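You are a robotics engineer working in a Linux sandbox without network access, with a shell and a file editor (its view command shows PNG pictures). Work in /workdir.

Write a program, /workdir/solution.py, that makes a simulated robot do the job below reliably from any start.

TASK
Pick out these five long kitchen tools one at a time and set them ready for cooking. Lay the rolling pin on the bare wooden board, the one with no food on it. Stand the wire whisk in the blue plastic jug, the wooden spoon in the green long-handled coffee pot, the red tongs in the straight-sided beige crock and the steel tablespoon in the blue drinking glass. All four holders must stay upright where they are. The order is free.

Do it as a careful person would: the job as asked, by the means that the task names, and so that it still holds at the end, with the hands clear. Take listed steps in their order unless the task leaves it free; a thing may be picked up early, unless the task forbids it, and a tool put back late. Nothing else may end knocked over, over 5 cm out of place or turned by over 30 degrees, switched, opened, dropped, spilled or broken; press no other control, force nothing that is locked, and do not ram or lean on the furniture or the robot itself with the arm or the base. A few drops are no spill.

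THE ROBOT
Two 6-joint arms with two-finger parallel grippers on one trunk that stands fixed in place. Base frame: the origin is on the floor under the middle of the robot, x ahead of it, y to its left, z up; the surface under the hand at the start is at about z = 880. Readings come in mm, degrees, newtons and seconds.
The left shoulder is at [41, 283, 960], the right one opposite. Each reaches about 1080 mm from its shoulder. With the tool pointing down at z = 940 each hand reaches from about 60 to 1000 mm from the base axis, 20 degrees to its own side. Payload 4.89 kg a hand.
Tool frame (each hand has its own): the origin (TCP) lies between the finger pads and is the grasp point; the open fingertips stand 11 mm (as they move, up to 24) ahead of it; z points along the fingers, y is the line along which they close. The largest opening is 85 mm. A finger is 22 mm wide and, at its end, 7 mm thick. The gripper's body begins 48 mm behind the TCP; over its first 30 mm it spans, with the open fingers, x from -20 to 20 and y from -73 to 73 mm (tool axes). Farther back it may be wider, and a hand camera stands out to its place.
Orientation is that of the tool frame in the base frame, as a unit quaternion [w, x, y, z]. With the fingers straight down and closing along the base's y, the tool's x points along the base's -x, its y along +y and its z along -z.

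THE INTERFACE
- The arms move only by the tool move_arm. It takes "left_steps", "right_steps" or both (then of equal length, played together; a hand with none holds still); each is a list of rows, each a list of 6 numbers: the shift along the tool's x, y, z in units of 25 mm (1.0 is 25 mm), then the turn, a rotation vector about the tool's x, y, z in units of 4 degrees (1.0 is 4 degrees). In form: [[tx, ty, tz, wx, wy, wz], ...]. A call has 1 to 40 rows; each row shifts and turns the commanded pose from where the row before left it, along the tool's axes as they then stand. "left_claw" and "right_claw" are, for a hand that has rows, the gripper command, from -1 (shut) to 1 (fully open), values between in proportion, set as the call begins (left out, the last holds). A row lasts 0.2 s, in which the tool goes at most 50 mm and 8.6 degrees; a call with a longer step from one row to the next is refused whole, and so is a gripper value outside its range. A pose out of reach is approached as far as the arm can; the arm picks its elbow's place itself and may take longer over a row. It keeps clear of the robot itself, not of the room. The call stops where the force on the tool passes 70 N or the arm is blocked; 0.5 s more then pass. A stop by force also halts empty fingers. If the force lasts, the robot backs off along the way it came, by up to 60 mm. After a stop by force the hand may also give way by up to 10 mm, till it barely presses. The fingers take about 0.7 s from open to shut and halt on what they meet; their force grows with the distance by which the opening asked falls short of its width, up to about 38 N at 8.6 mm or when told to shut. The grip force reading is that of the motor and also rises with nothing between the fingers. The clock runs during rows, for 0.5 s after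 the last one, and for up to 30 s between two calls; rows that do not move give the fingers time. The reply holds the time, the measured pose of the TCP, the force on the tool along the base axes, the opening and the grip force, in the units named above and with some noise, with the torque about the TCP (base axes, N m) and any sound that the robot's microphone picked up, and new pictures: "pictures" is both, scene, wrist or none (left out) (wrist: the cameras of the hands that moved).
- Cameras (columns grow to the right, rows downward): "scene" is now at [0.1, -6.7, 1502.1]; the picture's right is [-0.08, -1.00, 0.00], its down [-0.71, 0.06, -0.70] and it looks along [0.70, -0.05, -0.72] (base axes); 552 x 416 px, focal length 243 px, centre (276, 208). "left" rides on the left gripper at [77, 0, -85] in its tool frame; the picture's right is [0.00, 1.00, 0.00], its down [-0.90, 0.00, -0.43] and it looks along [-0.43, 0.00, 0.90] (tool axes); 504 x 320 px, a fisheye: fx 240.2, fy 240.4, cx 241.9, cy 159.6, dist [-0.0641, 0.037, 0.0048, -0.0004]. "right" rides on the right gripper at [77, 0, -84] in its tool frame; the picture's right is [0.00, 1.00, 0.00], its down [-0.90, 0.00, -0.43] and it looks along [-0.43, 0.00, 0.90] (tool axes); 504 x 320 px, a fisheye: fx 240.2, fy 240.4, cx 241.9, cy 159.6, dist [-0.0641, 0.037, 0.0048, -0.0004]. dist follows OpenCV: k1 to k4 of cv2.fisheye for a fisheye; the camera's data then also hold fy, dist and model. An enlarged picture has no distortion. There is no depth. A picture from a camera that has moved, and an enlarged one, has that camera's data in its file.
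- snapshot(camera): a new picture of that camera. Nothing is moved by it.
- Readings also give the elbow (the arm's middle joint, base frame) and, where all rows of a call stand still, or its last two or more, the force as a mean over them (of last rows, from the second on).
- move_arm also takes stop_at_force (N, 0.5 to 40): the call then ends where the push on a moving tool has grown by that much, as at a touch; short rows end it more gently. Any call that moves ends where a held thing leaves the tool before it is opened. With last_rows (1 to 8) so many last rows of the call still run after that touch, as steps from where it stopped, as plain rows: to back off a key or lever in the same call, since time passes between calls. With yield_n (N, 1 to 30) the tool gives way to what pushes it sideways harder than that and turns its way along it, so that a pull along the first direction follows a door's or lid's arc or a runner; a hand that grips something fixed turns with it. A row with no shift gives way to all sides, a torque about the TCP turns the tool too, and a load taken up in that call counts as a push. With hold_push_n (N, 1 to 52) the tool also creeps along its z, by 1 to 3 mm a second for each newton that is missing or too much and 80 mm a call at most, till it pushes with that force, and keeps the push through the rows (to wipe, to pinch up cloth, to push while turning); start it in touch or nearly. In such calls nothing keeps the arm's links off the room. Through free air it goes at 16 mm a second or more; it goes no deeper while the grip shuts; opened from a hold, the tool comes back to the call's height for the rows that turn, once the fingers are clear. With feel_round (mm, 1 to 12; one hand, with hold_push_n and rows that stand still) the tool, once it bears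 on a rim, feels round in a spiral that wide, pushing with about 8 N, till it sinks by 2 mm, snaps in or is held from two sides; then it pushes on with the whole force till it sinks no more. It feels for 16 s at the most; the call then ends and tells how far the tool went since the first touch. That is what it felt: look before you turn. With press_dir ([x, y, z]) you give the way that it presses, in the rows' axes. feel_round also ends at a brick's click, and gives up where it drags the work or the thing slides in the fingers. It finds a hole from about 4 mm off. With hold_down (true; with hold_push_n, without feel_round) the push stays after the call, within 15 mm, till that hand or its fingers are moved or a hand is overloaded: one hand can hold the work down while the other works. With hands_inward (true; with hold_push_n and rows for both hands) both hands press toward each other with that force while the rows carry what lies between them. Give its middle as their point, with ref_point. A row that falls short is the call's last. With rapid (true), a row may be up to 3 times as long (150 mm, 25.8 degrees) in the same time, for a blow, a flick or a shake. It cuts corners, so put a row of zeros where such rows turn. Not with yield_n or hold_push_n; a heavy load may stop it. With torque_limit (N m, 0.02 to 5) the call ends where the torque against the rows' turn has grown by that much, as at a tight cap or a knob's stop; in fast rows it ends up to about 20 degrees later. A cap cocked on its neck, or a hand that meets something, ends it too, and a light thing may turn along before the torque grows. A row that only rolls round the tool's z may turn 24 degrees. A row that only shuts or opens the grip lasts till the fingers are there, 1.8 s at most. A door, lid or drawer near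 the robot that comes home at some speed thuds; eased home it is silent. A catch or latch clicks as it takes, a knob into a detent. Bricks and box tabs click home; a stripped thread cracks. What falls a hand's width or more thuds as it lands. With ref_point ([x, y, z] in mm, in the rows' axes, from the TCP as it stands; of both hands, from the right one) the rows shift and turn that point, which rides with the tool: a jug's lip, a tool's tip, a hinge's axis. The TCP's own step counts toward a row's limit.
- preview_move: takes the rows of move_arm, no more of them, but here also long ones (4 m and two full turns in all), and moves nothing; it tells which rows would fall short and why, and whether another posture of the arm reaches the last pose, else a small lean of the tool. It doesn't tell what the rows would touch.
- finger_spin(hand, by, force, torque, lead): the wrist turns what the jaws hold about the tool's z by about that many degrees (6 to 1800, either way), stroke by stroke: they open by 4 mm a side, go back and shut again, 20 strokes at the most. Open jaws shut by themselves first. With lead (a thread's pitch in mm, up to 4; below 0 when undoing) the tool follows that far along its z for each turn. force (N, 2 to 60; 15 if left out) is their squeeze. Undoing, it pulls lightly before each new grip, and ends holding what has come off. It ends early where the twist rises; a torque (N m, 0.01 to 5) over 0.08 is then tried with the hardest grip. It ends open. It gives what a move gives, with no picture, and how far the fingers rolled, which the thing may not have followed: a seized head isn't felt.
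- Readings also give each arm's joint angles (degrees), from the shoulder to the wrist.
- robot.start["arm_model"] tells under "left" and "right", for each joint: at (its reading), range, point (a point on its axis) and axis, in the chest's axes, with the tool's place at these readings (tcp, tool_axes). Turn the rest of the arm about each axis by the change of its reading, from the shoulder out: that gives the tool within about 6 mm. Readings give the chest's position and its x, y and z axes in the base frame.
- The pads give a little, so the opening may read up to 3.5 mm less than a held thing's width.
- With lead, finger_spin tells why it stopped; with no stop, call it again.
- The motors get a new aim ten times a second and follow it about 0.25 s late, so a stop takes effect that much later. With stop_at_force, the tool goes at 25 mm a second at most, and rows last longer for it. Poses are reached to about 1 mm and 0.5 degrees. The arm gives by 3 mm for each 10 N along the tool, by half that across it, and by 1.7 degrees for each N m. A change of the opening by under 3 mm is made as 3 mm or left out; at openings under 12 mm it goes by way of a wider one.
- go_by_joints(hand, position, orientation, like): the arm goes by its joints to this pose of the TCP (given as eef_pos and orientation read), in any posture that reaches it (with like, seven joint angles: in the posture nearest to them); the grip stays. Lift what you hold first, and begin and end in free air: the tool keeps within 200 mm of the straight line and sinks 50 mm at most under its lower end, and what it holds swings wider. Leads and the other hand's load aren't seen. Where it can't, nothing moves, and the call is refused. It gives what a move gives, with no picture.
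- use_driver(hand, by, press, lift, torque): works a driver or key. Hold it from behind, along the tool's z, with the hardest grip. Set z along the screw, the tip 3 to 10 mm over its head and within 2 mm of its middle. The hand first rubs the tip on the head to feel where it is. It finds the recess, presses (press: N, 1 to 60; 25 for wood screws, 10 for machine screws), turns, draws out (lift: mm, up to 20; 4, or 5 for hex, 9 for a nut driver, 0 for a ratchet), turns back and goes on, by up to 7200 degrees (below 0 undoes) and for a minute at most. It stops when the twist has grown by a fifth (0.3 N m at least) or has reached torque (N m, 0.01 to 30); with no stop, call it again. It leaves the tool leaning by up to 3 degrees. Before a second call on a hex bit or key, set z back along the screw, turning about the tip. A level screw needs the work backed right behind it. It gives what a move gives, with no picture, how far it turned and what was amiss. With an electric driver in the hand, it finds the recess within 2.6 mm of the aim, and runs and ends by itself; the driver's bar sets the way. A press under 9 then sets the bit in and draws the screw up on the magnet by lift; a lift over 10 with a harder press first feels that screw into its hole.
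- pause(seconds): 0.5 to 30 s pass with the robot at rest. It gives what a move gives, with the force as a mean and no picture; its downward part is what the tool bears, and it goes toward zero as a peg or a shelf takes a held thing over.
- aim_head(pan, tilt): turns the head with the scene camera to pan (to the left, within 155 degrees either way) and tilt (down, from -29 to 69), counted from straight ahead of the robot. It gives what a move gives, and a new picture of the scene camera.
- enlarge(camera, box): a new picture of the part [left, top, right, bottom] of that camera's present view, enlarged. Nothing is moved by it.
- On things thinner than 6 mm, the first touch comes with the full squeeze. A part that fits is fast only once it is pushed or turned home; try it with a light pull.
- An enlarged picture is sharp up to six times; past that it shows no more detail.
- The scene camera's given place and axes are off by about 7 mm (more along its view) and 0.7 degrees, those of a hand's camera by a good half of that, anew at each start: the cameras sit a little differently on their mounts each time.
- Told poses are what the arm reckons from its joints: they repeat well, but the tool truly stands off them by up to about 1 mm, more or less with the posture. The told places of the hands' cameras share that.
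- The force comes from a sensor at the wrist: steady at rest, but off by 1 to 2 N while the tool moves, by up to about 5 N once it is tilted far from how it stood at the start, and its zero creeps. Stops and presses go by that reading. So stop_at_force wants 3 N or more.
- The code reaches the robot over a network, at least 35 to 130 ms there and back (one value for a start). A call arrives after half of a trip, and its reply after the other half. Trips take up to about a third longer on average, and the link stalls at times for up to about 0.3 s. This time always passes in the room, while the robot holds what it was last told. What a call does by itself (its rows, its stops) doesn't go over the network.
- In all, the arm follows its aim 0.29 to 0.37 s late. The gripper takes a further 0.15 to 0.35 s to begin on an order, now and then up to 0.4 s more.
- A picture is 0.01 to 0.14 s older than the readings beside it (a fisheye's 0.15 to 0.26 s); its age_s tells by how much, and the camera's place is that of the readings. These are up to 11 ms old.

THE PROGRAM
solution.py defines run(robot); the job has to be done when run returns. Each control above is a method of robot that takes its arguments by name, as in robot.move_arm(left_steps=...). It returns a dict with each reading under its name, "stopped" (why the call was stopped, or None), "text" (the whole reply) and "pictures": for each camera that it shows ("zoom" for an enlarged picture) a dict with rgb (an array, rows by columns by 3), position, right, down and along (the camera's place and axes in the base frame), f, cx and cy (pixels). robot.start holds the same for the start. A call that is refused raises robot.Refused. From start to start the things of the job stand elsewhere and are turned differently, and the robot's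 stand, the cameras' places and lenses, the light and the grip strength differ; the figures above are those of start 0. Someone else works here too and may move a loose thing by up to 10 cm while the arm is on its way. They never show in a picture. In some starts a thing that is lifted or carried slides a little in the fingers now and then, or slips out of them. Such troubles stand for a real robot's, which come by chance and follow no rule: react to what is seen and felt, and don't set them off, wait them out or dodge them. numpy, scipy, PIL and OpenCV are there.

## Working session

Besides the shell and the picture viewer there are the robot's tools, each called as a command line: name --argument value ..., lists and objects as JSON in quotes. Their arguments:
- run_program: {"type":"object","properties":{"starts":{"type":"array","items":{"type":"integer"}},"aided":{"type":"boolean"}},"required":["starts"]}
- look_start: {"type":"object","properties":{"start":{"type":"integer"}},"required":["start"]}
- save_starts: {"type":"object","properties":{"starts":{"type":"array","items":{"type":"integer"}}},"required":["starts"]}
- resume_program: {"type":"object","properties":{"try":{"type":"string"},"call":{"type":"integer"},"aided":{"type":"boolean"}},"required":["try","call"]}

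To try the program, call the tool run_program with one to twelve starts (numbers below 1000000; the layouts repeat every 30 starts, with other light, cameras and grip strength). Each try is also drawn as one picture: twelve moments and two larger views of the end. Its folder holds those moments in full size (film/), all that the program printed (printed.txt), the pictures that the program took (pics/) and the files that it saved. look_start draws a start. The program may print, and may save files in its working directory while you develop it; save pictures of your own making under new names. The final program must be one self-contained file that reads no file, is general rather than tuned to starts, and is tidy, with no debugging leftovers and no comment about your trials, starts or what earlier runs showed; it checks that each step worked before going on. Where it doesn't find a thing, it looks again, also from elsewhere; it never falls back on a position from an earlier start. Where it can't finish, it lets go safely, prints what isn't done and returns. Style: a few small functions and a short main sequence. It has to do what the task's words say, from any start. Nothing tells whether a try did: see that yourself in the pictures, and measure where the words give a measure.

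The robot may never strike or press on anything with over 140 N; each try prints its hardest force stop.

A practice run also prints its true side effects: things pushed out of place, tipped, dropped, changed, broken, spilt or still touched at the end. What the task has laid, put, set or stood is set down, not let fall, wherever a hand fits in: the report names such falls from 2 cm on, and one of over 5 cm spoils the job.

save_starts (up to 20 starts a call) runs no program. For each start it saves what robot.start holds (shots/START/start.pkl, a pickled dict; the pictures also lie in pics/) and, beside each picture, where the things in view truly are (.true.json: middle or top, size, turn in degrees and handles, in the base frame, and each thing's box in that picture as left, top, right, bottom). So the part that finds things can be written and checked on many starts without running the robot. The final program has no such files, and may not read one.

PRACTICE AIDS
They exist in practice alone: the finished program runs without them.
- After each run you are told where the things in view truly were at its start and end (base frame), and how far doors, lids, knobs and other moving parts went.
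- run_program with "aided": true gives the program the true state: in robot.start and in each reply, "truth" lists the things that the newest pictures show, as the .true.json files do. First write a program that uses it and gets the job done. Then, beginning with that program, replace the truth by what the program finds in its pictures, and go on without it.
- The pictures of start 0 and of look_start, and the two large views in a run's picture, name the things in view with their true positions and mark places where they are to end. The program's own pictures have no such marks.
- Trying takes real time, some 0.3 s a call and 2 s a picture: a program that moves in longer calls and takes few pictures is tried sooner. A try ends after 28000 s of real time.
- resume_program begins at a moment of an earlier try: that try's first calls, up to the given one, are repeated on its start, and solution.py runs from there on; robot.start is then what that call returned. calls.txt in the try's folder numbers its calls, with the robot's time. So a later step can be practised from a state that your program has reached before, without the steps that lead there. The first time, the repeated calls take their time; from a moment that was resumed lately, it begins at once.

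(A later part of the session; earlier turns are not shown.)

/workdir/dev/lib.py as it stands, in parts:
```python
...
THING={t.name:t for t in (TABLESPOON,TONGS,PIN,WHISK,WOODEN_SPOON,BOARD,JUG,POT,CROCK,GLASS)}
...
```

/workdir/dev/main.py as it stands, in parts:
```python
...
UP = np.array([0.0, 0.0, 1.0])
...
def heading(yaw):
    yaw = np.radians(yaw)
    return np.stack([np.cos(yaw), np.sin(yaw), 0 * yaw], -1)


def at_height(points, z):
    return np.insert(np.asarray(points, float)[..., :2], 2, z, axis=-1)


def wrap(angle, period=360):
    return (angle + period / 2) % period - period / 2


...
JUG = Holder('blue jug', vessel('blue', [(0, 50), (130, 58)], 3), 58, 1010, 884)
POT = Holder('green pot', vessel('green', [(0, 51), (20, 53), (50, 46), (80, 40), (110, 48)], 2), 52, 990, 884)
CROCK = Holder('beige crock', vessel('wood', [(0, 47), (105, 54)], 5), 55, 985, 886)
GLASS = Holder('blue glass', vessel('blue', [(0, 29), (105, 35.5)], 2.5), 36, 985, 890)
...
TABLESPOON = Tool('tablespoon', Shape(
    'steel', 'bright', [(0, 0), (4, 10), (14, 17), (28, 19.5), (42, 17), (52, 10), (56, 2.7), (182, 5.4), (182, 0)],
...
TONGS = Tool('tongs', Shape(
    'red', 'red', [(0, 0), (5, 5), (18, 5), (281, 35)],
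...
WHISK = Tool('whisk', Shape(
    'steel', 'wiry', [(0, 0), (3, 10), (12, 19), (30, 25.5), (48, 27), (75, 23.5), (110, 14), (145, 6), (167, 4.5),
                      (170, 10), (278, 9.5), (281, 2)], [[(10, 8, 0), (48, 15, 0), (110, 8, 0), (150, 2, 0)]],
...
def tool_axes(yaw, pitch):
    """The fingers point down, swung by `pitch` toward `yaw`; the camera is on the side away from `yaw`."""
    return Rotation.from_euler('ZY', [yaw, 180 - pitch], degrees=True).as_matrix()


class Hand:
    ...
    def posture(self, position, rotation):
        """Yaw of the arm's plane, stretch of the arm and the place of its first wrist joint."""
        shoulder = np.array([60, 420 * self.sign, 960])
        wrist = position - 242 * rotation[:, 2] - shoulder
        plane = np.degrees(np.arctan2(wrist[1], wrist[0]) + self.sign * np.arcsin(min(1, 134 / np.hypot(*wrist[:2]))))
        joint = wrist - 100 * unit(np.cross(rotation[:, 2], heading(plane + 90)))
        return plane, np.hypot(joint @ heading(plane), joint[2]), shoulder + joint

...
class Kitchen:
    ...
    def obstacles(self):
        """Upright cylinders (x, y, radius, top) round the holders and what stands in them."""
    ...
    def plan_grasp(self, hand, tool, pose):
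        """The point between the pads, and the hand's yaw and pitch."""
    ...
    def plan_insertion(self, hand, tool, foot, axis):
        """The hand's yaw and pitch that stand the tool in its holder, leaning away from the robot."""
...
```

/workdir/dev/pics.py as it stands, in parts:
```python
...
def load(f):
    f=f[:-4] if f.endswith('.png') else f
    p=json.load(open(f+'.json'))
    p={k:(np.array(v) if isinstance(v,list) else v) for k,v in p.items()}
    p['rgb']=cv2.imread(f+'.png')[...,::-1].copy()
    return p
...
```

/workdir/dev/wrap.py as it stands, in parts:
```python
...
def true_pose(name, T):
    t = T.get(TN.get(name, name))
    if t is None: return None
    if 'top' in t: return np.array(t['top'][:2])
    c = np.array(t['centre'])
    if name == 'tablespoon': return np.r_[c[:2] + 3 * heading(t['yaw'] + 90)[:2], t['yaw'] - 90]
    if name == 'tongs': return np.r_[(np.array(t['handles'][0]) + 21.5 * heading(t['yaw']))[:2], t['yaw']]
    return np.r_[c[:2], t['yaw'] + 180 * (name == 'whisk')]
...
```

View /workdir/view/a.png

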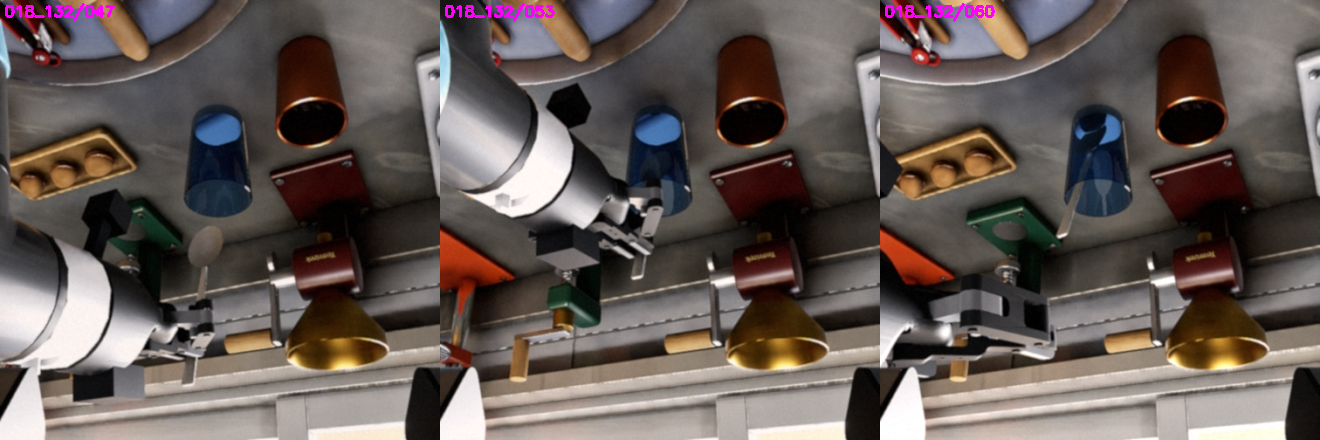

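```bash
cd /workdir; export OMP_NUM_THREADS=1; cat > dev/plans.py <<'E'
import sys,json; sys.path.insert(0,'/workdir/dev')
from lib import *
def truth(i):
    return {t['name']:t for f in glob.glob(f'/workdir/shots/{i}/pics/*.true.json') for t in (lambda j:j if isinstance(j,list) else j.get('things',j))(json.load(open(f)))}
def mkhand(sign):
    h=Hand.__new__(Hand); h.sign=sign; return h
def margins(h,p,R,obs):
    pl,st,j=h.posture(p,R); fe=j+127*h.sign*heading(pl+90); B=np.vstack([p+h.BODY[:,:3]@R.T,j,fe]); r=np.r_[h.BODY[:,3],55,60]
    room=min(np.min(np.hypot(np.maximum(0,np.hypot(*(B[:,:2]-(x,y)).T)-rad),np.maximum(0,B[:,2]-top))-r) for x,y,rad,top in obs)
    return st,room,(B[:,2]-r).min()
if __name__=='__main__':
  for tool in [THING[n] for n in sys.argv[1].split(',')]:
    print('==',tool.name)
    for i in range(30):
        T=truth(i); k=Kitchen.__new__(Kitchen); k.released={}
        k.places={H:true_pose(H.name,T) for H in (JUG,POT,CROCK,GLASS) if true_pose(H.name,T) is not None}
        for t in (TABLESPOON,TONGS,WHISK):
            if t is tool: break
            k.released[t]=15
        if tool.goal not in k.places or tool.name not in T: continue
        pose=true_pose(tool.name,T); h=mkhand(1 if pose[1]+k.places[tool.goal][1]>0 else -1)
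        pt,yaw,pitch=k.plan_grasp(h,tool,pose); R=tool_axes(yaw,pitch); p=pt-15*R[:,2]+(10 if tool is TABLESPOON else 0)*UP
        obs=[o for o in k.obstacles() if o[2]<500]; g=margins(h,p,R,obs); foot,axis=np.array([pt-tool.grip*heading(yaw)-p,heading(yaw)])@R
        y2,p2=k.plan_insertion(h,tool,foot,axis); R2=tool_axes(y2,p2); lean=np.degrees(np.arcsin((R2@axis)@heading(y2)))
        m=[margins(h,at_height(k.places[tool.goal],z)-R2@foot,R2,obs) for z in (tool.goal.floor,tool.goal.rim)]
        if len(sys.argv)>2 or g[0]>800 or g[1]<10 or pitch>-tool.tilt+1 or lean<tool.lean-1 or m[0][1]<15 or m[0][2]<965:
            print(f'{i:2d} grasp skew {wrap(yaw-pose[2]):3.0f} pitch {pitch} stretch {g[0]:.0f} room {g[1]:.0f} | insert yaw {y2:3.0f} pitch {p2:.0f} lean {lean:3.0f} stretch {m[0][0]:.0f}/{m[1][0]:.0f} room {m[0][1]:.0f} lowest {m[0][2]:.0f}')
E
python3 dev/plans.py "tablespoon,tongs,whisk,wooden spoon"
```

```text
== tablespoon
 0 grasp skew   0 pitch -32 stretch 653 room 29 | insert yaw  20 pitch 51 lean   7 stretch 774/799 room 76 lowest 1018
 1 grasp skew   0 pitch -32 stretch 670 room 46 | insert yaw  19 pitch 59 lean  -1 stretch 779/801 room 51 lowest 999
 2 grasp skew  -6 pitch -32 stretch 310 room 210 | insert yaw  16 pitch 49 lean   9 stretch 777/804 room 75 lowest 1022
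 4 grasp skew   0 pitch -26 stretch 595 room 16 | insert yaw  18 pitch 53 lean  11 stretch 679/707 room 65 lowest 1012
 6 grasp skew   0 pitch -32 stretch 229 room 261 | insert yaw  23 pitch 51 lean   7 stretch 778/804 room 76 lowest 1018
 7 grasp skew   0 pitch -26 stretch 607 room 16 | insert yaw  17 pitch 53 lean  11 stretch 705/732 room 65 lowest 1012
 8 grasp skew   0 pitch -32 stretch 308 room 240 | insert yaw  17 pitch 51 lean   7 stretch 775/801 room 76 lowest 1018
 9 grasp skew   0 pitch -26 stretch 653 room 16 | insert yaw  19 pitch 53 lean  11 stretch 770/795 room 65 lowest 1012
10 grasp skew   0 pitch -26 stretch 668 room 16 | insert yaw  21 pitch 53 lean  11 stretch 752/777 room 65 lowest 1012
11 grasp skew   0 pitch -26 stretch 642 room 16 | insert yaw  15 pitch 53 lean  11 stretch 724/750 room 65 lowest 1012
12 grasp skew   0 pitch -26 stretch 713 room 16 | insert yaw  11 pitch 69 lean  -5 stretch 790/805 room 18 lowest 975
13 grasp skew   0 pitch -26 stretch 607 room 16 | insert yaw  17 pitch 53 lean  11 stretch 699/726 room 65 lowest 1012
15 grasp skew   0 pitch -26 stretch 700 room 16 | insert yaw  18 pitch 53 lean  11 stretch 779/804 room 65 lowest 1012
16 grasp skew   0 pitch -32 stretch 613 room 98 | insert yaw  19 pitch 55 lean   3 stretch 779/802 room 64 lowest 1009
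17 grasp skew   0 pitch -26 stretch 653 room 16 | insert yaw  20 pitch 53 lean  11 stretch 776/800 room 65 lowest 1012
19 grasp skew   0 pitch -30 stretch 728 room 16 | insert yaw  22 pitch 57 lean   3 stretch 779/802 room 63 lowest 1004
20 grasp skew   0 pitch -26 stretch 653 room 16 | insert yaw  16 pitch 53 lean  11 stretch 725/751 room 65 lowest 1012
22 grasp skew   0 pitch -26 stretch 595 room 16 | insert yaw  15 pitch 53 lean  11 stretch 674/702 room 65 lowest 1012
23 grasp skew   0 pitch -26 stretch 700 room 16 | insert yaw  16 pitch 53 lean  11 stretch 736/761 room 65 lowest 1012
25 grasp skew   0 pitch -26 stretch 653 room 16 | insert yaw  22 pitch 53 lean  11 stretch 740/765 room 65 lowest 1012
26 grasp skew   0 pitch -26 stretch 595 room 16 | insert yaw  18 pitch 53 lean  11 stretch 692/720 room 65 lowest 1012
28 grasp skew   0 pitch -26 stretch 713 room 16 | insert yaw  20 pitch 53 lean  11 stretch 771/796 room 65 lowest 1012
== tongs
== whisk
 2 grasp skew   0 pitch -24 stretch 800 room 105 | insert yaw   3 pitch 54 lean  12 stretch 490/553 room 49 lowest 1053
 6 grasp skew   0 pitch -20 stretch 802 room 104 | insert yaw  -1 pitch 58 lean  12 stretch 488/546 room 41 lowest 1044
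 8 grasp skew   0 pitch -24 stretch 800 room 105 | insert yaw   3 pitch 54 lean  12 stretch 490/553 room 49 lowest 1053
12 grasp skew   0 pitch -28 stretch 801 room 109 | insert yaw   9 pitch 50 lean  12 stretch 490/557 room 58 lowest 1062
15 grasp skew   0 pitch -28 stretch 802 room 78 | insert yaw   3 pitch 50 lean  12 stretch 503/568 room 58 lowest 1062
16 grasp skew   0 pitch -28 stretch 801 room 108 | insert yaw   9 pitch 50 lean  12 stretch 492/558 room 58 lowest 1062
19 grasp skew   0 pitch -28 stretch 801 room 62 | insert yaw  11 pitch 50 lean  12 stretch 478/546 room 58 lowest 1062
23 grasp skew   0 pitch -24 stretch 800 room 97 | insert yaw   3 pitch 54 lean  12 stretch 490/553 room 49 lowest 1053
28 grasp skew   0 pitch -28 stretch 801 room 65 | insert yaw   7 pitch 50 lean  12 stretch 498/563 room 58 lowest 1062
== wooden spoon
```

```bash
cd /workdir; cat dev/main.py
```

```text
"""Stand four kitchen tools in their holders and lay the rolling pin on the bare board.

Things are found by fitting outlines of known size to the pictures of the hand cameras. One hand
carries a tool while the other one watches it from the side. Lengths are in mm, angles in degrees.
"""
from collections import namedtuple
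from functools import partial
from itertools import product

import cv2
import numpy as np
from scipy.spatial.transform import Rotation

UP = np.array([0.0, 0.0, 1.0])
COUNTER = 880
CARRY_HEIGHT = 1075
PIN_CARRY_HEIGHT = 1015
REACH = 808
ATTEMPTS = 6


class Setback(Exception):
    """A step did not work and has to be begun anew."""


def heading(yaw):
    yaw = np.radians(yaw)
    return np.stack([np.cos(yaw), np.sin(yaw), 0 * yaw], -1)


def at_height(points, z):
    return np.insert(np.asarray(points, float)[..., :2], 2, z, axis=-1)


def wrap(angle, period=360):
    return (angle + period / 2) % period - period / 2


def unit(vectors):
    return vectors / np.linalg.norm(vectors, axis=-1, keepdims=True)


def grid(*ranges):
    return np.stack(np.meshgrid(*ranges), -1).reshape(-1, len(ranges)).astype(float)


def resample(line, count):
    line = np.array(line, float)
    run = np.r_[0, np.cumsum(np.linalg.norm(np.diff(line, axis=0), axis=1))]
    return np.stack([np.interp(np.linspace(0, run[-1], count), run, c) for c in line.T], 1)


def ring(x, radius, stop=180):
    turn = np.radians(np.linspace(0, stop, 20))
    return np.c_[x + 0 * turn, radius * np.sin(turn), radius * np.cos(turn)]


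def blur(image, sigma):
    return cv2.GaussianBlur(image, (0, 0), sigma)


# ---------------------------------------------------------------- the things

class Shape:
    """An outline, given by one half: x runs along the thing, y across it, z out of its plane.

    `colour` names the map that must be high inside, `tone` one that must be higher inside than
    outside. A shape that is not flat is round, and is rolled about x to face the camera."""

    def __init__(self, colour, tone, profile, lines=(), flat=False, core=(.94, .5, 1), outset=6):
        self.colour, self.tone, self.profile, self.flat, self.length = colour, tone, profile, flat, profile[-1][0]
        half = resample(np.pad(profile, ((0, 0), (0, 1))), 33)
        middle = np.array([(profile[0][0] + self.length) / 2, 0, 0])
        outward = unit(np.cross(UP, np.gradient(half, axis=0)))
        lines = [half, *(resample(line, 17) for line in lines)]
        self.starts, self.ends, self.inside, self.outside = (
            np.vstack([points, points * (1, -1, 1)]).astype(np.float32) for points in
            (np.vstack([line[:-1] for line in lines]), np.vstack([line[1:] for line in lines]),
             middle + (half - middle) * core, half + outset * outward))


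def vessel(colour, profile, wall):
    (_, base), (height, rim) = profile[0], profile[-1]
    return Shape(colour, None, profile, [ring(height, rim), ring(height, rim - wall), ring(0, base, 90)])


Holder = namedtuple('Holder', 'name shape radius rim floor least_score', defaults=[.25])
JUG = Holder('blue jug', vessel('blue', [(0, 50), (130, 58)], 3), 58, 1010, 884)
POT = Holder('green pot', vessel('green', [(0, 51), (20, 53), (50, 46), (80, 40), (110, 48)], 2), 52, 990, 884)
CROCK = Holder('beige crock', vessel('wood', [(0, 47), (105, 54)], 5), 55, 985, 886)
GLASS = Holder('blue glass', vessel('blue', [(0, 29), (105, 35.5)], 2.5), 36, 985, 890)

Flat = namedtuple('Flat', 'name shape height least_score')
BOARD = Flat('bare board', Shape('wood', 'warm', [(0, 0), (0, 75), (280, 75), (280, 0)], flat=True, outset=10), 892, .55)

# A tool's outline begins at its foot, the end that goes into the holder. It lies at `height` and is
# gripped `grip` from the foot, where it is `width` wide, with the hand tilted by up to `tilt`.
Tool = namedtuple('Tool', 'name shape height least_score grip width opening tilt lean goal')
TABLESPOON = Tool('tablespoon', Shape(
    'steel', 'bright', [(0, 0), (4, 10), (14, 17), (28, 19.5), (42, 17), (52, 10), (56, 2.7), (182, 5.4), (182, 0)],
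    flat=True), 884, .65, grip=152, width=11, opening=30, tilt=32, lean=11, goal=GLASS)
TONGS = Tool('tongs', Shape(
    'red', 'red', [(0, 0), (5, 5), (18, 5), (281, 35)],
    flat=True, core=1, outset=9), 908, .3, grip=172, width=4.5, opening=24, tilt=34, lean=12, goal=CROCK)
PIN = Tool('rolling pin', Shape(
    'wood', 'warm', [(0, 0), (0, 7), (12, 13), (45, 13), (73, 10), (75, 27.5), (345, 27.5), (347, 10), (375, 13),
                     (408, 13), (420, 7), (420, 0)]), 914, .45, grip=210, width=55, opening=69, tilt=0, lean=0, goal=BOARD)
WHISK = Tool('whisk', Shape(
    'steel', 'wiry', [(0, 0), (3, 10), (12, 19), (30, 25.5), (48, 27), (75, 23.5), (110, 14), (145, 6), (167, 4.5),
                      (170, 10), (278, 9.5), (281, 2)], [[(10, 8, 0), (48, 15, 0), (110, 8, 0), (150, 2, 0)]],
    outset=12), 903, .5, grip=205, width=20, opening=50, tilt=30, lean=12, goal=JUG)
WOODEN_SPOON = Tool('wooden spoon', Shape(
    'wood', 'warm', [(0, 0), (6, 5.6), (212, 5), (222, 14), (238, 21.5), (258, 24), (278, 21.5), (293, 14), (299, 6),
                     (299, 0)], flat=True), 891, .55, grip=190, width=11, opening=36, tilt=28, lean=16, goal=POT)
TONGS_ARM = [(0, 0), (4, 7), (16, 7), (22, 9), (281, 9)]
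FINGER_PADS = Shape('steel', None, [(-26.5, 49.6), (11, 49.6), (11, 42.6), (-26.5, 42.6), (-26.5, 49.6)],
                    [[(11, 42.6, 0), (11, 42.6, 22), (-26.5, 42.6, 22)]], flat=True)

# Hue, its half range, least and greatest saturation, least brightness.
COLOURS = {'wood': (42, 28, .08, .68, 75), 'red': (356, 18, .42, 2, 0), 'blue': (218, 28, .3, 2, 0),
           'green': (140, 32, .3, 2, 0), 'steel': (0, 400, -1, .38, 0), 'fruit': (30, 55, .55, 2, 110)}


# ---------------------------------------------------------------- seeing

class View:
    """An undistorted picture, prepared for matching shapes."""

    def __init__(self, picture, correction, background=None):
        right, down, along = (np.array(picture[k]) for k in ('right', 'down', 'along'))
        self.eye = np.array(picture['position']) + correction
        self.camera = np.array([picture['f'] * right + picture['cx'] * along,
                                picture['f'] * down + picture['cy'] * along, along])
        self.rgb = rgb = blur(np.asarray(picture['rgb'], np.float32), .7)
        # Squaring the slope doubles its angle, so that an edge counts alike from either side.
        slope = (cv2.Sobel(rgb, -1, 1, 0) + 1j * cv2.Sobel(rgb, -1, 0, 1)) / 8
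        field = (slope ** 2).mean(2) / ((abs(slope) ** 2).mean(2) + 20)
        self.edges = {sigma: blur(field.real, sigma) + 1j * blur(field.imag, sigma) for sigma in (1.2, 3)}
        hue, saturation, value = cv2.split(cv2.cvtColor(rgb + 3, cv2.COLOR_RGB2HSV))
        self.maps = {name: np.clip(.5 + np.minimum.reduce([(reach - abs(wrap(hue - middle))) / 8,
                                                           10 * (saturation - low), 10 * (high - saturation), (value - dark) / 20]), 0, 1)
                     for name, (middle, reach, low, high, dark) in COLOURS.items()}
        closed, opened = (cv2.morphologyEx(value, op, np.ones((5, 5))) for op in (cv2.MORPH_CLOSE, cv2.MORPH_OPEN))
        warm = (rgb[..., 0] - rgb[..., 2]) / 35
        cool = np.clip(2 - 2 * (warm - blur(warm, 15)), 0, 1)
        self.maps.update(bright=rgb.min(2) / 60, warm=warm, steel=self.maps['steel'] * cool,
                         wiry=blur(np.minimum((closed - opened) / 15, 1), 2.5))
        if background:
            self.maps['new'] = blur(np.clip(abs(rgb - background.rgb).max(2) / 20 - .3, 0, 1), 1)

    def pixels(self, points, origin=np.zeros(3), frame=np.eye(3)):
        """Where points given in one or many frames show, as column + 1j * row."""
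        offset = ((origin - self.eye) @ self.camera.T).astype(np.float32)
        ray = (self.camera @ frame).astype(np.float32) @ points.T + offset[..., None]
        return (ray[..., 0, :] + 1j * ray[..., 1, :]) / np.maximum(ray[..., 2, :], 1)

    def match(self, shape, origin, axis, across, sigma):
        """How well the shape shows in each of the poses, up to 1."""
        across = across if shape.flat else unit(np.cross(self.eye - origin, axis))
        origin, axis, across = np.broadcast_arrays(origin, axis, across)
        frame = np.stack([axis, across, np.cross(axis, across)], -1)
        start, end, inside, outside = (self.pixels(points, origin, frame) for points in
                                       (shape.starts, shape.ends, shape.inside, shape.outside))
        along = (end - start).conj() / (abs(end - start) + 1e-3)
        edges = -(sample(self.edges[sigma], (start + end) / 2) * along ** 2).real
        score = (edges.mean(1) + np.minimum(*np.hsplit(edges, 2)).mean(1)) / 2
        if shape.tone:
            inner, outer = sample(self.maps[shape.tone], inside), sample(self.maps[shape.tone], outside)
            score = (score + (inner - outer).mean(1) / 2 / np.sqrt(np.hstack([inner, outer]).var(1) + .02)) / 2
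        return score * sample(self.maps[shape.colour], inside).mean(1)

    def places_of(self, colour, near, height):
        """Where patches of a colour are, taken to lie at a height."""
        places = near[:2] + grid(np.arange(-300, 301, 5), np.arange(-300, 301, 5))
        patches = cv2.morphologyEx(self.maps[colour], cv2.MORPH_OPEN, np.ones((7, 7)))
        return places[sample(patches, self.pixels(at_height(places, height))) > .5]

    def edge_places(self, height):
        """Points of the picture's edges and their yaws, taken to lie at a height."""
        rows, columns = 2 * np.array(np.nonzero(abs(self.edges[1.2][::2, ::2]) > .4))
        pixel = columns + .5 + 1j * (rows + .5)
        ends = []
        for end in (pixel, pixel + 1j * np.sqrt(self.edges[1.2][rows, columns])):
            ray = np.c_[end.real, end.imag, np.ones(len(end))] @ np.linalg.inv(self.camera).T
            ends.append(self.eye + ray * (height - self.eye[2]) / np.minimum(ray[:, 2:], -1e-3))
        step = ends[1] - ends[0]
        return ends[0], np.degrees(np.arctan2(step[:, 1], step[:, 0]))


def sample(image, pixels):
    rows, columns = image.shape
    x, y = pixels.real.astype(np.int32), pixels.imag.astype(np.int32)
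    seen = (x >= 0) & (x < columns) & (y >= 0) & (y < rows)
    return image.ravel()[(y * columns + x) * seen] * seen


def best_fit(view, shape, frames, seeds, spread, penalty=0):
    """The best score and its parameters, searched near the seeds; `frames` turns parameters into poses."""
    def scores(trials, sigma):
        return np.concatenate([view.match(shape, *frames(part), sigma) - (abs(part) * penalty).sum(1)
                               for part in np.array_split(trials, len(trials) // 2000 + 1)])

    if not len(seeds):
        return 0.0, None
    random = np.random.default_rng(0)
    best = seeds[np.argsort(-scores(seeds, 3))[:150]]
    for scale, sigma, keep in ((1, 3, 40), (.6, 3, 20), (.4, 1.2, 12), (.3, 1.2, 6), (.15, 1.2, 3), (.08, 1.2, 1)):
        steps = np.vstack([np.zeros(len(spread)), random.normal(size=(59, len(spread))) * spread * scale])
        trials = best[:, None] + steps
        table = scores(np.vstack(trials), sigma).reshape(len(best), -1)
        order = np.argsort(-table.max(1))[:keep]
        best = trials[order, table.argmax(1)[order]]
    return float(table.max()), best[0]


def fit_lying(view, thing, near=None):
    """Score and pose (x and y of the middle, yaw from foot to top) of a thing that lies flat."""
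    shape = thing.shape

    def frames(poses):
        axis = heading(poses[:, 2])
        return at_height(poses, thing.height) - shape.length / 2 * axis, axis, heading(poses[:, 2] + 90)

    # Each edge in the picture may be a certain straight piece of the outline, lying either way round.
    (x, y, _), (dx, dy, _) = shape.starts[20], shape.ends[20] - shape.starts[20]
    points, yaws = view.edge_places(thing.height)
    yaws = np.r_[yaws, yaws + 180] - np.degrees(np.arctan2(dy, dx))
    middles = np.vstack([points, points]) - (x - shape.length / 2) * heading(yaws) - y * heading(yaws + 90)
    likely = (abs(middles[:, 0] - 660) < 250) & (abs(middles[:, 1]) < 800)
    if near is not None:
        likely &= np.hypot(*(middles[:, :2] - near[:2]).T) < 140
    return best_fit(view, shape, frames, np.c_[middles[:, :2], yaws][likely], (5, 5, 2.5))


def fit_holder(view, holder, others, near=None):
    """Score and place of an upright holder, away from the places of the others."""
    seeds = grid(np.arange(420, 1130, 7), np.arange(-750, 750, 7))
    for other in others:
        seeds = seeds[np.hypot(*(seeds - other).T) > 70]
    if near is not None:
        seeds = seeds[np.hypot(*(seeds - near).T) < 140]
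    return best_fit(view, holder.shape, lambda places: (at_height(places, COUNTER), UP, None), seeds, (5, 5))


def stretch(tool, start, stop, flat):
    """A stretch of the tool's outline, to be matched with what is new in a picture."""
    profile = resample(TONGS_ARM if tool is TONGS else tool.shape.profile, 200)
    return Shape('new', 'new', profile[(start <= profile[:, 0]) & (profile[:, 0] <= stop)], flat=flat, outset=7)


def fit_held(view, hand, tool, foot, axis):
    """Score, foot and axis (tool frame) of a tool that may have swung, slid and shifted since it was gripped."""
    def changed(changes):
        axes = Rotation.from_euler('y', changes[:, :1], degrees=True).apply(axis)
        shifts = changes[:, 2:] * np.cross(axis, (0, 1, 0))
        return foot + tool.grip * (axis - axes) - changes[:, 1:2] * axes + shifts, axes

    def frames(changes):
        feet, axes = (vectors @ hand.rotation.T for vectors in changed(changes))
        return hand.position + feet, axes, hand.rotation[:, 1]

    shape = stretch(tool, 0, tool.grip - 25, flat=tool is TABLESPOON)
    seeds = grid(np.arange(-25, 26), np.arange(-28, 29, 4), np.arange(-15, 16, 3))
    score, change = best_fit(view, shape, frames, seeds, (1, 3, 2), penalty=(.002, .004, .001))
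    return (score, *(vectors[0] for vectors in changed(change[None])))


def fit_standing(view, tool, place):
    """Score and pose (foot, crossing of the rim's plane, roll) of a tool that stands out of its holder."""
    holder = tool.goal

    def frames(poses):
        within = holder.radius / np.maximum(holder.radius, np.hypot(poses[:, 0:4:2], poses[:, 1:4:2]))
        feet = at_height(place + poses[:, :2] * within[:, :1], holder.floor)
        axes = unit(at_height(place + poses[:, 2:4] * within[:, 1:], holder.rim) - feet)
        return feet, axes, unit(np.cross(axes, heading(poses[:, 4])))

    shape = stretch(tool, 1.15 * (holder.rim - holder.floor), tool.shape.length, flat=True)
    way, lean, roll = grid(np.arange(0, 360, 4), np.arange(.1, 1, .1), np.arange(0, 180, 30)).T
    crossings = holder.radius * lean[:, None] * heading(way)[:, :2]
    return best_fit(view, shape, frames, np.c_[-.8 * crossings, crossings, roll], (4, 4, 3, 3, 12))
< truncated lines 283-398 >
...y sits from how it sees the open fingers."""
        def frames(errors):
            return self.position + ((11, 0, 0) - errors) @ self.rotation.T, self.rotation[:, 2], self.rotation[:, 1]

        span = np.arange(-10, 11, 1.5)
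        view = self.look(self.position, 75)
        self.camera_error = best_fit(view, FINGER_PADS, frames, grid(span, span, span), (1, 1, 1))[1]

    def watch(self, point, radius, yaw):
        """Face a point from aside of a hand that works toward `yaw`; gives a function that takes views of it."""
        x, y, _ = point - 380 * heading(yaw - 55 * self.sign)
        spot = np.array([max(x, 500), self.sign * max(self.sign * y, -30), 1300])
        way = point - spot
        self.move(spot, np.degrees(np.arctan2(way[1], way[0])),
                  np.degrees(np.arctan2(np.hypot(*way[:2]), -way[2])) - 15, step=45)
        self.grip(85)
        return partial(self.look, point, radius, self.look(point, radius))

    def let_go(self, opening):
        self.grip(opening)
        self.taken_from = None
        self.move(self.position - 50 * self.rotation[:, 2] + 10 * UP, step=12)
        self.move(self.position - 50 * self.rotation[:, 2] + 40 * UP)
        self.move(self.position - 20 * self.rotation[:, 2] + 80 * UP, opening=85)

    def clear(self):
        """Put back what the hand still holds, and withdraw it."""
        if self.taken_from:
            self.grip(0)
        if self.taken_from and self.width > 2:
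            position, yaw, pitch = self.taken_from
            if np.linalg.norm(self.position - position) > 60:
                self.move(self.position + 130 * UP)
                self.move(at_height(position, 1200), yaw, pitch)
                self.move(position + 60 * UP)
            self.move(position, step=3, touch=5)
        if self.width < 80:
            self.let_go(self.width + 15)
        self.move(at_height(self.position, max(self.position[2], 1200)))
        self.park()


# ---------------------------------------------------------------- the job

def require(condition, complaint):
    if not condition:
        raise Setback(complaint)


def found(thing, *fits):
    score, pose = max(fits, key=lambda fit: fit[0])
    require(score > thing.least_score, f'the {thing.name} is not in sight')
    return pose


def found_again(thing, fit):
    """Less of a match will do near where a thing has just been seen."""
    return found(thing._replace(least_score=.7 * thing.least_score), fit)


def lies_on(board, places, margin):
    offsets = (places[..., :2] - board[:2]) @ heading(board[2] + np.array([0, 90]))[:, :2].T
    return (abs(offsets) < np.array(BOARD.shape.profile[2]) * (.5, 1) - margin).all(-1)


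class Kitchen:
    def __init__(self, robot):
        self.hands = Hand(robot, 'left', 1), Hand(robot, 'right', -1)
        self.places = {}
        self.released = {}
        self.fruit = np.zeros((0, 2))
        for hand in self.hands:
            hand.park()
            hand.calibrate()

    def survey(self, tool, attempt):
        """Find the empty holders, the board and the tool, from other lookouts at each attempt."""
        views = []
        for hand, y in product(self.hands, (130, 480)):
            hand.park(y + (0, -70, 70)[attempt % 3])
            views.append(hand.look(at_height([640, hand.position[1]], COUNTER), 315))
        filled = [placed.goal for placed in self.released if placed is not tool]
        for holder in (JUG, POT, CROCK, GLASS):
            if holder not in filled:
                score, place = max((fit_holder(view, holder, self.others(holder)) for view in views),
                                   key=lambda fit: fit[0])
                if score > holder.least_score:
                    self.places[holder] = place
        if tool is PIN:
            self.places[BOARD] = found(BOARD, *(fit_lying(view, BOARD) for view in views))
            self.fruit = np.vstack([view.places_of('fruit', self.places[BOARD], 905) for view in views])
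        require(tool.goal in self.places, f'the {tool.goal.name} is not in sight')
        return found(tool, *(fit_lying(view, tool) for view in views))

    def others(self, holder):
        return [place[:2] for other, place in self.places.items() if other not in (holder, BOARD)]

    def obstacles(self):
        """Upright cylinders (x, y, radius, top) round the holders and what stands in them."""
        cylinders = [(*place, holder.radius, holder.rim) for holder, place in self.places.items() if holder is not BOARD]
        for tool, yaw in self.released.items():
            if tool is not PIN:
                cylinders += [(*(self.places[tool.goal] + .3 * part * heading(yaw)[:2]), 35, tool.goal.floor + part + 15)
                              for part in (.55 * tool.shape.length, .9 * tool.shape.length)]
        return cylinders

    def plan_grasp(self, hand, tool, pose):
        """The point between the pads, and the hand's yaw and pitch."""
        yaw = pose[2]
        point = at_height(pose, tool.height) + (tool.grip - tool.shape.length / 2) * heading(yaw)
        plane = hand.posture(point, tool_axes(0, 0))[0]
        if tool is PIN:
            return point, plane + wrap(yaw - plane, 180), 0
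        if tool is TONGS:  # by one arm, since they lie open over other things
            point, yaw = point + 22.5 * heading(yaw + 90) - 5 * UP, yaw + 6

        def cost(angles):
            rotation = tool_axes(*angles)
            position = point - 15 * rotation[:, 2]
            twist = abs(angles[0] - hand.posture(position, rotation)[0])
            return (10 * max(0, twist - 172) + abs(wrap(angles[0] - yaw)) + angles[1] / 100
                    + max(hand.shortfall(position + lift * UP, rotation, self.obstacles()) for lift in (0, 20)))

        yaws = wrap(yaw + np.arange(-12, 13, 2) - plane) + plane
        return point, *min(product(yaws, range(-tool.tilt, 1, 2)), key=cost)

    def hover(self, hand, tool, pose):
        """Hold the hand over the tool until two looks agree on where it lies."""
        point, yaw, pitch = self.plan_grasp(hand, tool, pose)
        hand.move(point + 300 * UP, yaw, pitch, step=45)
        for _ in range(6):
            hand.move(point + 140 * UP, yaw, pitch or -20)
            view = hand.look(at_height(pose, tool.height), 300)
            before, pose = pose, found_again(tool, fit_lying(view, tool, pose))
            point, yaw, pitch = self.plan_grasp(hand, tool, pose)
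            if np.hypot(*(pose - before)[:2]) < 6 and abs(wrap(pose[2] - before[2], 180)) < 3:
                return point, yaw, pitch
        raise Setback(f'the {tool.name} does not lie still')

    def pick(self, hand, tool, pose):
        """Grip and lift the tool; gives its foot and its axis in the tool frame."""
        point, yaw, pitch = self.hover(hand, tool, pose)
        grasp = point - 5 * UP if tool is PIN else point - 15 * tool_axes(yaw, pitch)[:, 2]
        hand.move(grasp + 55 * UP, yaw, pitch, opening=tool.opening)
        if tool is PIN:
            hand.move(grasp, yaw, pitch, step=5, touch=5)
        else:
            require(not hand.move(grasp + 24 * UP, yaw, pitch, step=5, touch=4), 'something is in the way')
            if hand.move(grasp - 14 * UP, yaw, pitch, step=2, touch=4):
                hand.move(hand.position + 1.5 * UP, yaw, pitch)
        require(hand.position[2] < grasp[2] + 18, f'the fingers do not get down to the {tool.name}')
        hand.grip(0)
        require(abs(hand.width - tool.width) < 2.5 + tool.width / 8, f'the fingers missed the {tool.name}')
        hand.taken_from = hand.position, yaw, pitch
        foot, axis = np.array([point - tool.grip * heading(yaw) - hand.position, heading(yaw)]) @ hand.rotation
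        hand.move(hand.position + 35 * UP + 7 * heading(yaw + 90) * (tool is TONGS), step=8)
        hand.move(at_height(hand.position, PIN_CARRY_HEIGHT if tool is PIN else CARRY_HEIGHT + 20))
        return foot, axis

    def plan_insertion(self, hand, tool, foot, axis):
        """The hand's yaw and pitch that stand the tool in its holder, leaning away from the robot."""
        holder, place = tool.goal, self.places[tool.goal]
        plane = hand.posture(at_height(place, holder.floor), tool_axes(0, 0))[0]
        upright = 90 - np.degrees(np.arctan2(-axis[2], -axis[0]))

        def cost(option):
            turn, lean = option
            rotation = tool_axes(plane + turn, upright - lean)
            return abs(turn) / 60 - lean / 6 + max(
                hand.shortfall(at_height(place, z) - rotation @ foot, rotation, self.obstacles())
                for z in (holder.floor, holder.rim + 12))

        turn, lean = min(product(range(-60, 61, 10), range(tool.lean, -13, -2)), key=cost)
        return plane + turn, upright - lean

    def has_moved(self, goal, view):
        """Note anew where a holder or the board is; true if it is no longer where it was."""
        before = self.places[goal]
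        fit = fit_lying(view, goal, before) if goal is BOARD else fit_holder(view, goal, self.others(goal), before)
        self.places[goal] = found_again(goal, fit)
        return np.hypot(*(self.places[goal] - before)[:2]) > 25

    def aim(self, hand, tool, gripped, look):
        """Move the tool until its foot is seen just over the middle of the holder; gives the foot."""
        holder, (foot, axis) = tool.goal, gripped
        for _ in range(6):
            yaw, pitch = self.plan_insertion(hand, tool, foot, axis)
            place = self.places[holder]
            if np.hypot(*(hand.reach(foot)[:2] - place)) > 40:
                hand.move(at_height(hand.reach(foot), CARRY_HEIGHT), about=foot)
                hand.move(at_height(place, CARRY_HEIGHT), yaw, pitch, about=foot)
            hand.move(at_height(place, holder.rim + 35), yaw, pitch, about=foot, step=20)
            require(hand.width > tool.width / 2, f'the {tool.name} has slipped out')
            view = look()
            score, *held = fit_held(view, hand, tool, *gripped)
            foot, axis = held if score > .12 else (foot, axis)
            if not self.has_moved(holder, view) and np.hypot(*(hand.reach(foot)[:2] - self.places[holder])) < 10:
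                return foot
        raise Setback(f'the {tool.name} does not come to rest over the {holder.name}')

    def stand(self, hand, watcher, tool, gripped):
        """Carry the tool to its holder, lower it to the holder's floor and let it go."""
        holder, foot = tool.goal, gripped[0]
        yaw, pitch = self.plan_insertion(hand, tool, *gripped)
        hand.move(at_height(hand.position - (50, 0, 0), CARRY_HEIGHT + foot[2]), yaw, 0)
        hand.move(at_height(self.places[holder], CARRY_HEIGHT) - 100 * heading(yaw), yaw, pitch, about=foot)
        look = watcher.watch(at_height(self.places[holder], holder.rim + 40), 210, yaw)
        for _ in range(3):
            foot = self.aim(hand, tool, gripped, look)
            place = self.places[holder]
            hand.move(at_height(place, holder.rim + 25), about=foot, touch=4)
            if not hand.move(at_height(place, holder.floor + 20), about=foot, step=5, touch=4):
                hand.move(hand.position - 45 * UP, step=1.6, touch=3)
            if hand.reach(foot)[2] < holder.floor + 40 and not self.has_moved(holder, look()):
                self.released[tool] = hand.angles[0]
                hand.let_go(tool.opening)
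                return require(fit_standing(look(), tool, place)[0] > .2, f'it is not seen in the {holder.name}')
            hand.move(at_height(hand.reach(foot), CARRY_HEIGHT), about=foot, step=15)
        raise Setback(f'the {tool.name} does not go into the {holder.name}')

    def plan_pin(self, hand):
        """The place and yaw nearest the board's middle line at which the pin's handles touch nothing."""
        board = self.places[BOARD]
        fruit = self.fruit[~lies_on(board, self.fruit, margin=-8)]
        circles = np.vstack([at_height(fruit, 0), np.array(self.obstacles())[:, :3]])
        plane = hand.posture(at_height(board, 1000), tool_axes(0, 0))[0]

        def cost(option):
            shift, turn = option
            line = shift * heading(board[2]) + np.outer(np.linspace(-200, 200, 41), heading(board[2] + turn))
            room = np.min(np.linalg.norm((board + line)[:, None, :2] - circles[:, :2], axis=2) - circles[:, 2])
            return 5 * max(0, 26 - room) + abs(shift) + 3 * abs(turn)

        shift, turn = min(product(range(-60, 61, 10), range(-14, 15, 2)), key=cost)
        return at_height(board, PIN_CARRY_HEIGHT) + shift * heading(board[2]), plane + wrap(board[2] + turn - plane, 180)

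    def lay(self, hand, watcher):
        """Carry the pin in front of the holders to the board, and set it down there."""
        target, yaw = self.plan_pin(hand)
        hand.move([480, hand.position[1], PIN_CARRY_HEIGHT], step=25)
        hand.move([480, target[1], PIN_CARRY_HEIGHT], yaw, step=25)
        look = watcher.watch(at_height(target, 930), 280, 0)
        for _ in range(4):
            hand.move(*self.plan_pin(hand), 0, step=25)
            if not self.has_moved(BOARD, look()):
                break
        else:
            raise Setback('the board does not lie still')
        require(hand.width > PIN.width / 2, 'it has slipped out')
        hand.move(at_height(hand.position, 975), step=20)
        hand.move(at_height(hand.position, 900), step=2.5, touch=6)
        hand.let_go(PIN.opening)
        board = self.places[BOARD]
        pose = found_again(PIN, fit_lying(look(), PIN._replace(height=BOARD.height + PIN.width / 2), board))
        require(lies_on(board, pose, margin=15), 'it has rolled off the board')

    def put(self, tool, attempt):
        pose = self.survey(tool, attempt)
        hand, watcher = self.hands if pose[1] + self.places[tool.goal][1] > 0 else self.hands[::-1]
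        gripped = self.pick(hand, tool, pose)
        if tool is PIN:
            self.lay(hand, watcher)
        else:
            self.stand(hand, watcher, tool, gripped)

    def clear(self):
        """Withdraw both hands, an empty one first."""
        for hand in sorted(self.hands, key=lambda hand: hand.width < 80):
            for _ in range(3):
                try:
                    hand.clear()
                    break
                except Setback as setback:
                    print(f'{hand.side} hand: {setback}')

    def finish(self, tool):
        for attempt in range(ATTEMPTS):
            try:
                self.put(tool, attempt)
                return True
            except Setback as setback:
                print(f'{tool.name}: {setback}')
            finally:
                self.clear()
        return False


def run(robot):
    kitchen = Kitchen(robot)
    undone = [tool for tool in (TABLESPOON, TONGS, PIN, WHISK, WOODEN_SPOON) if not kitchen.finish(tool)]
    for tool in undone:
        print(f'Not done: the {tool.name} is not seen at the {tool.goal.name}.')
    if not undone:
        print('All five tools are in their places.')
```

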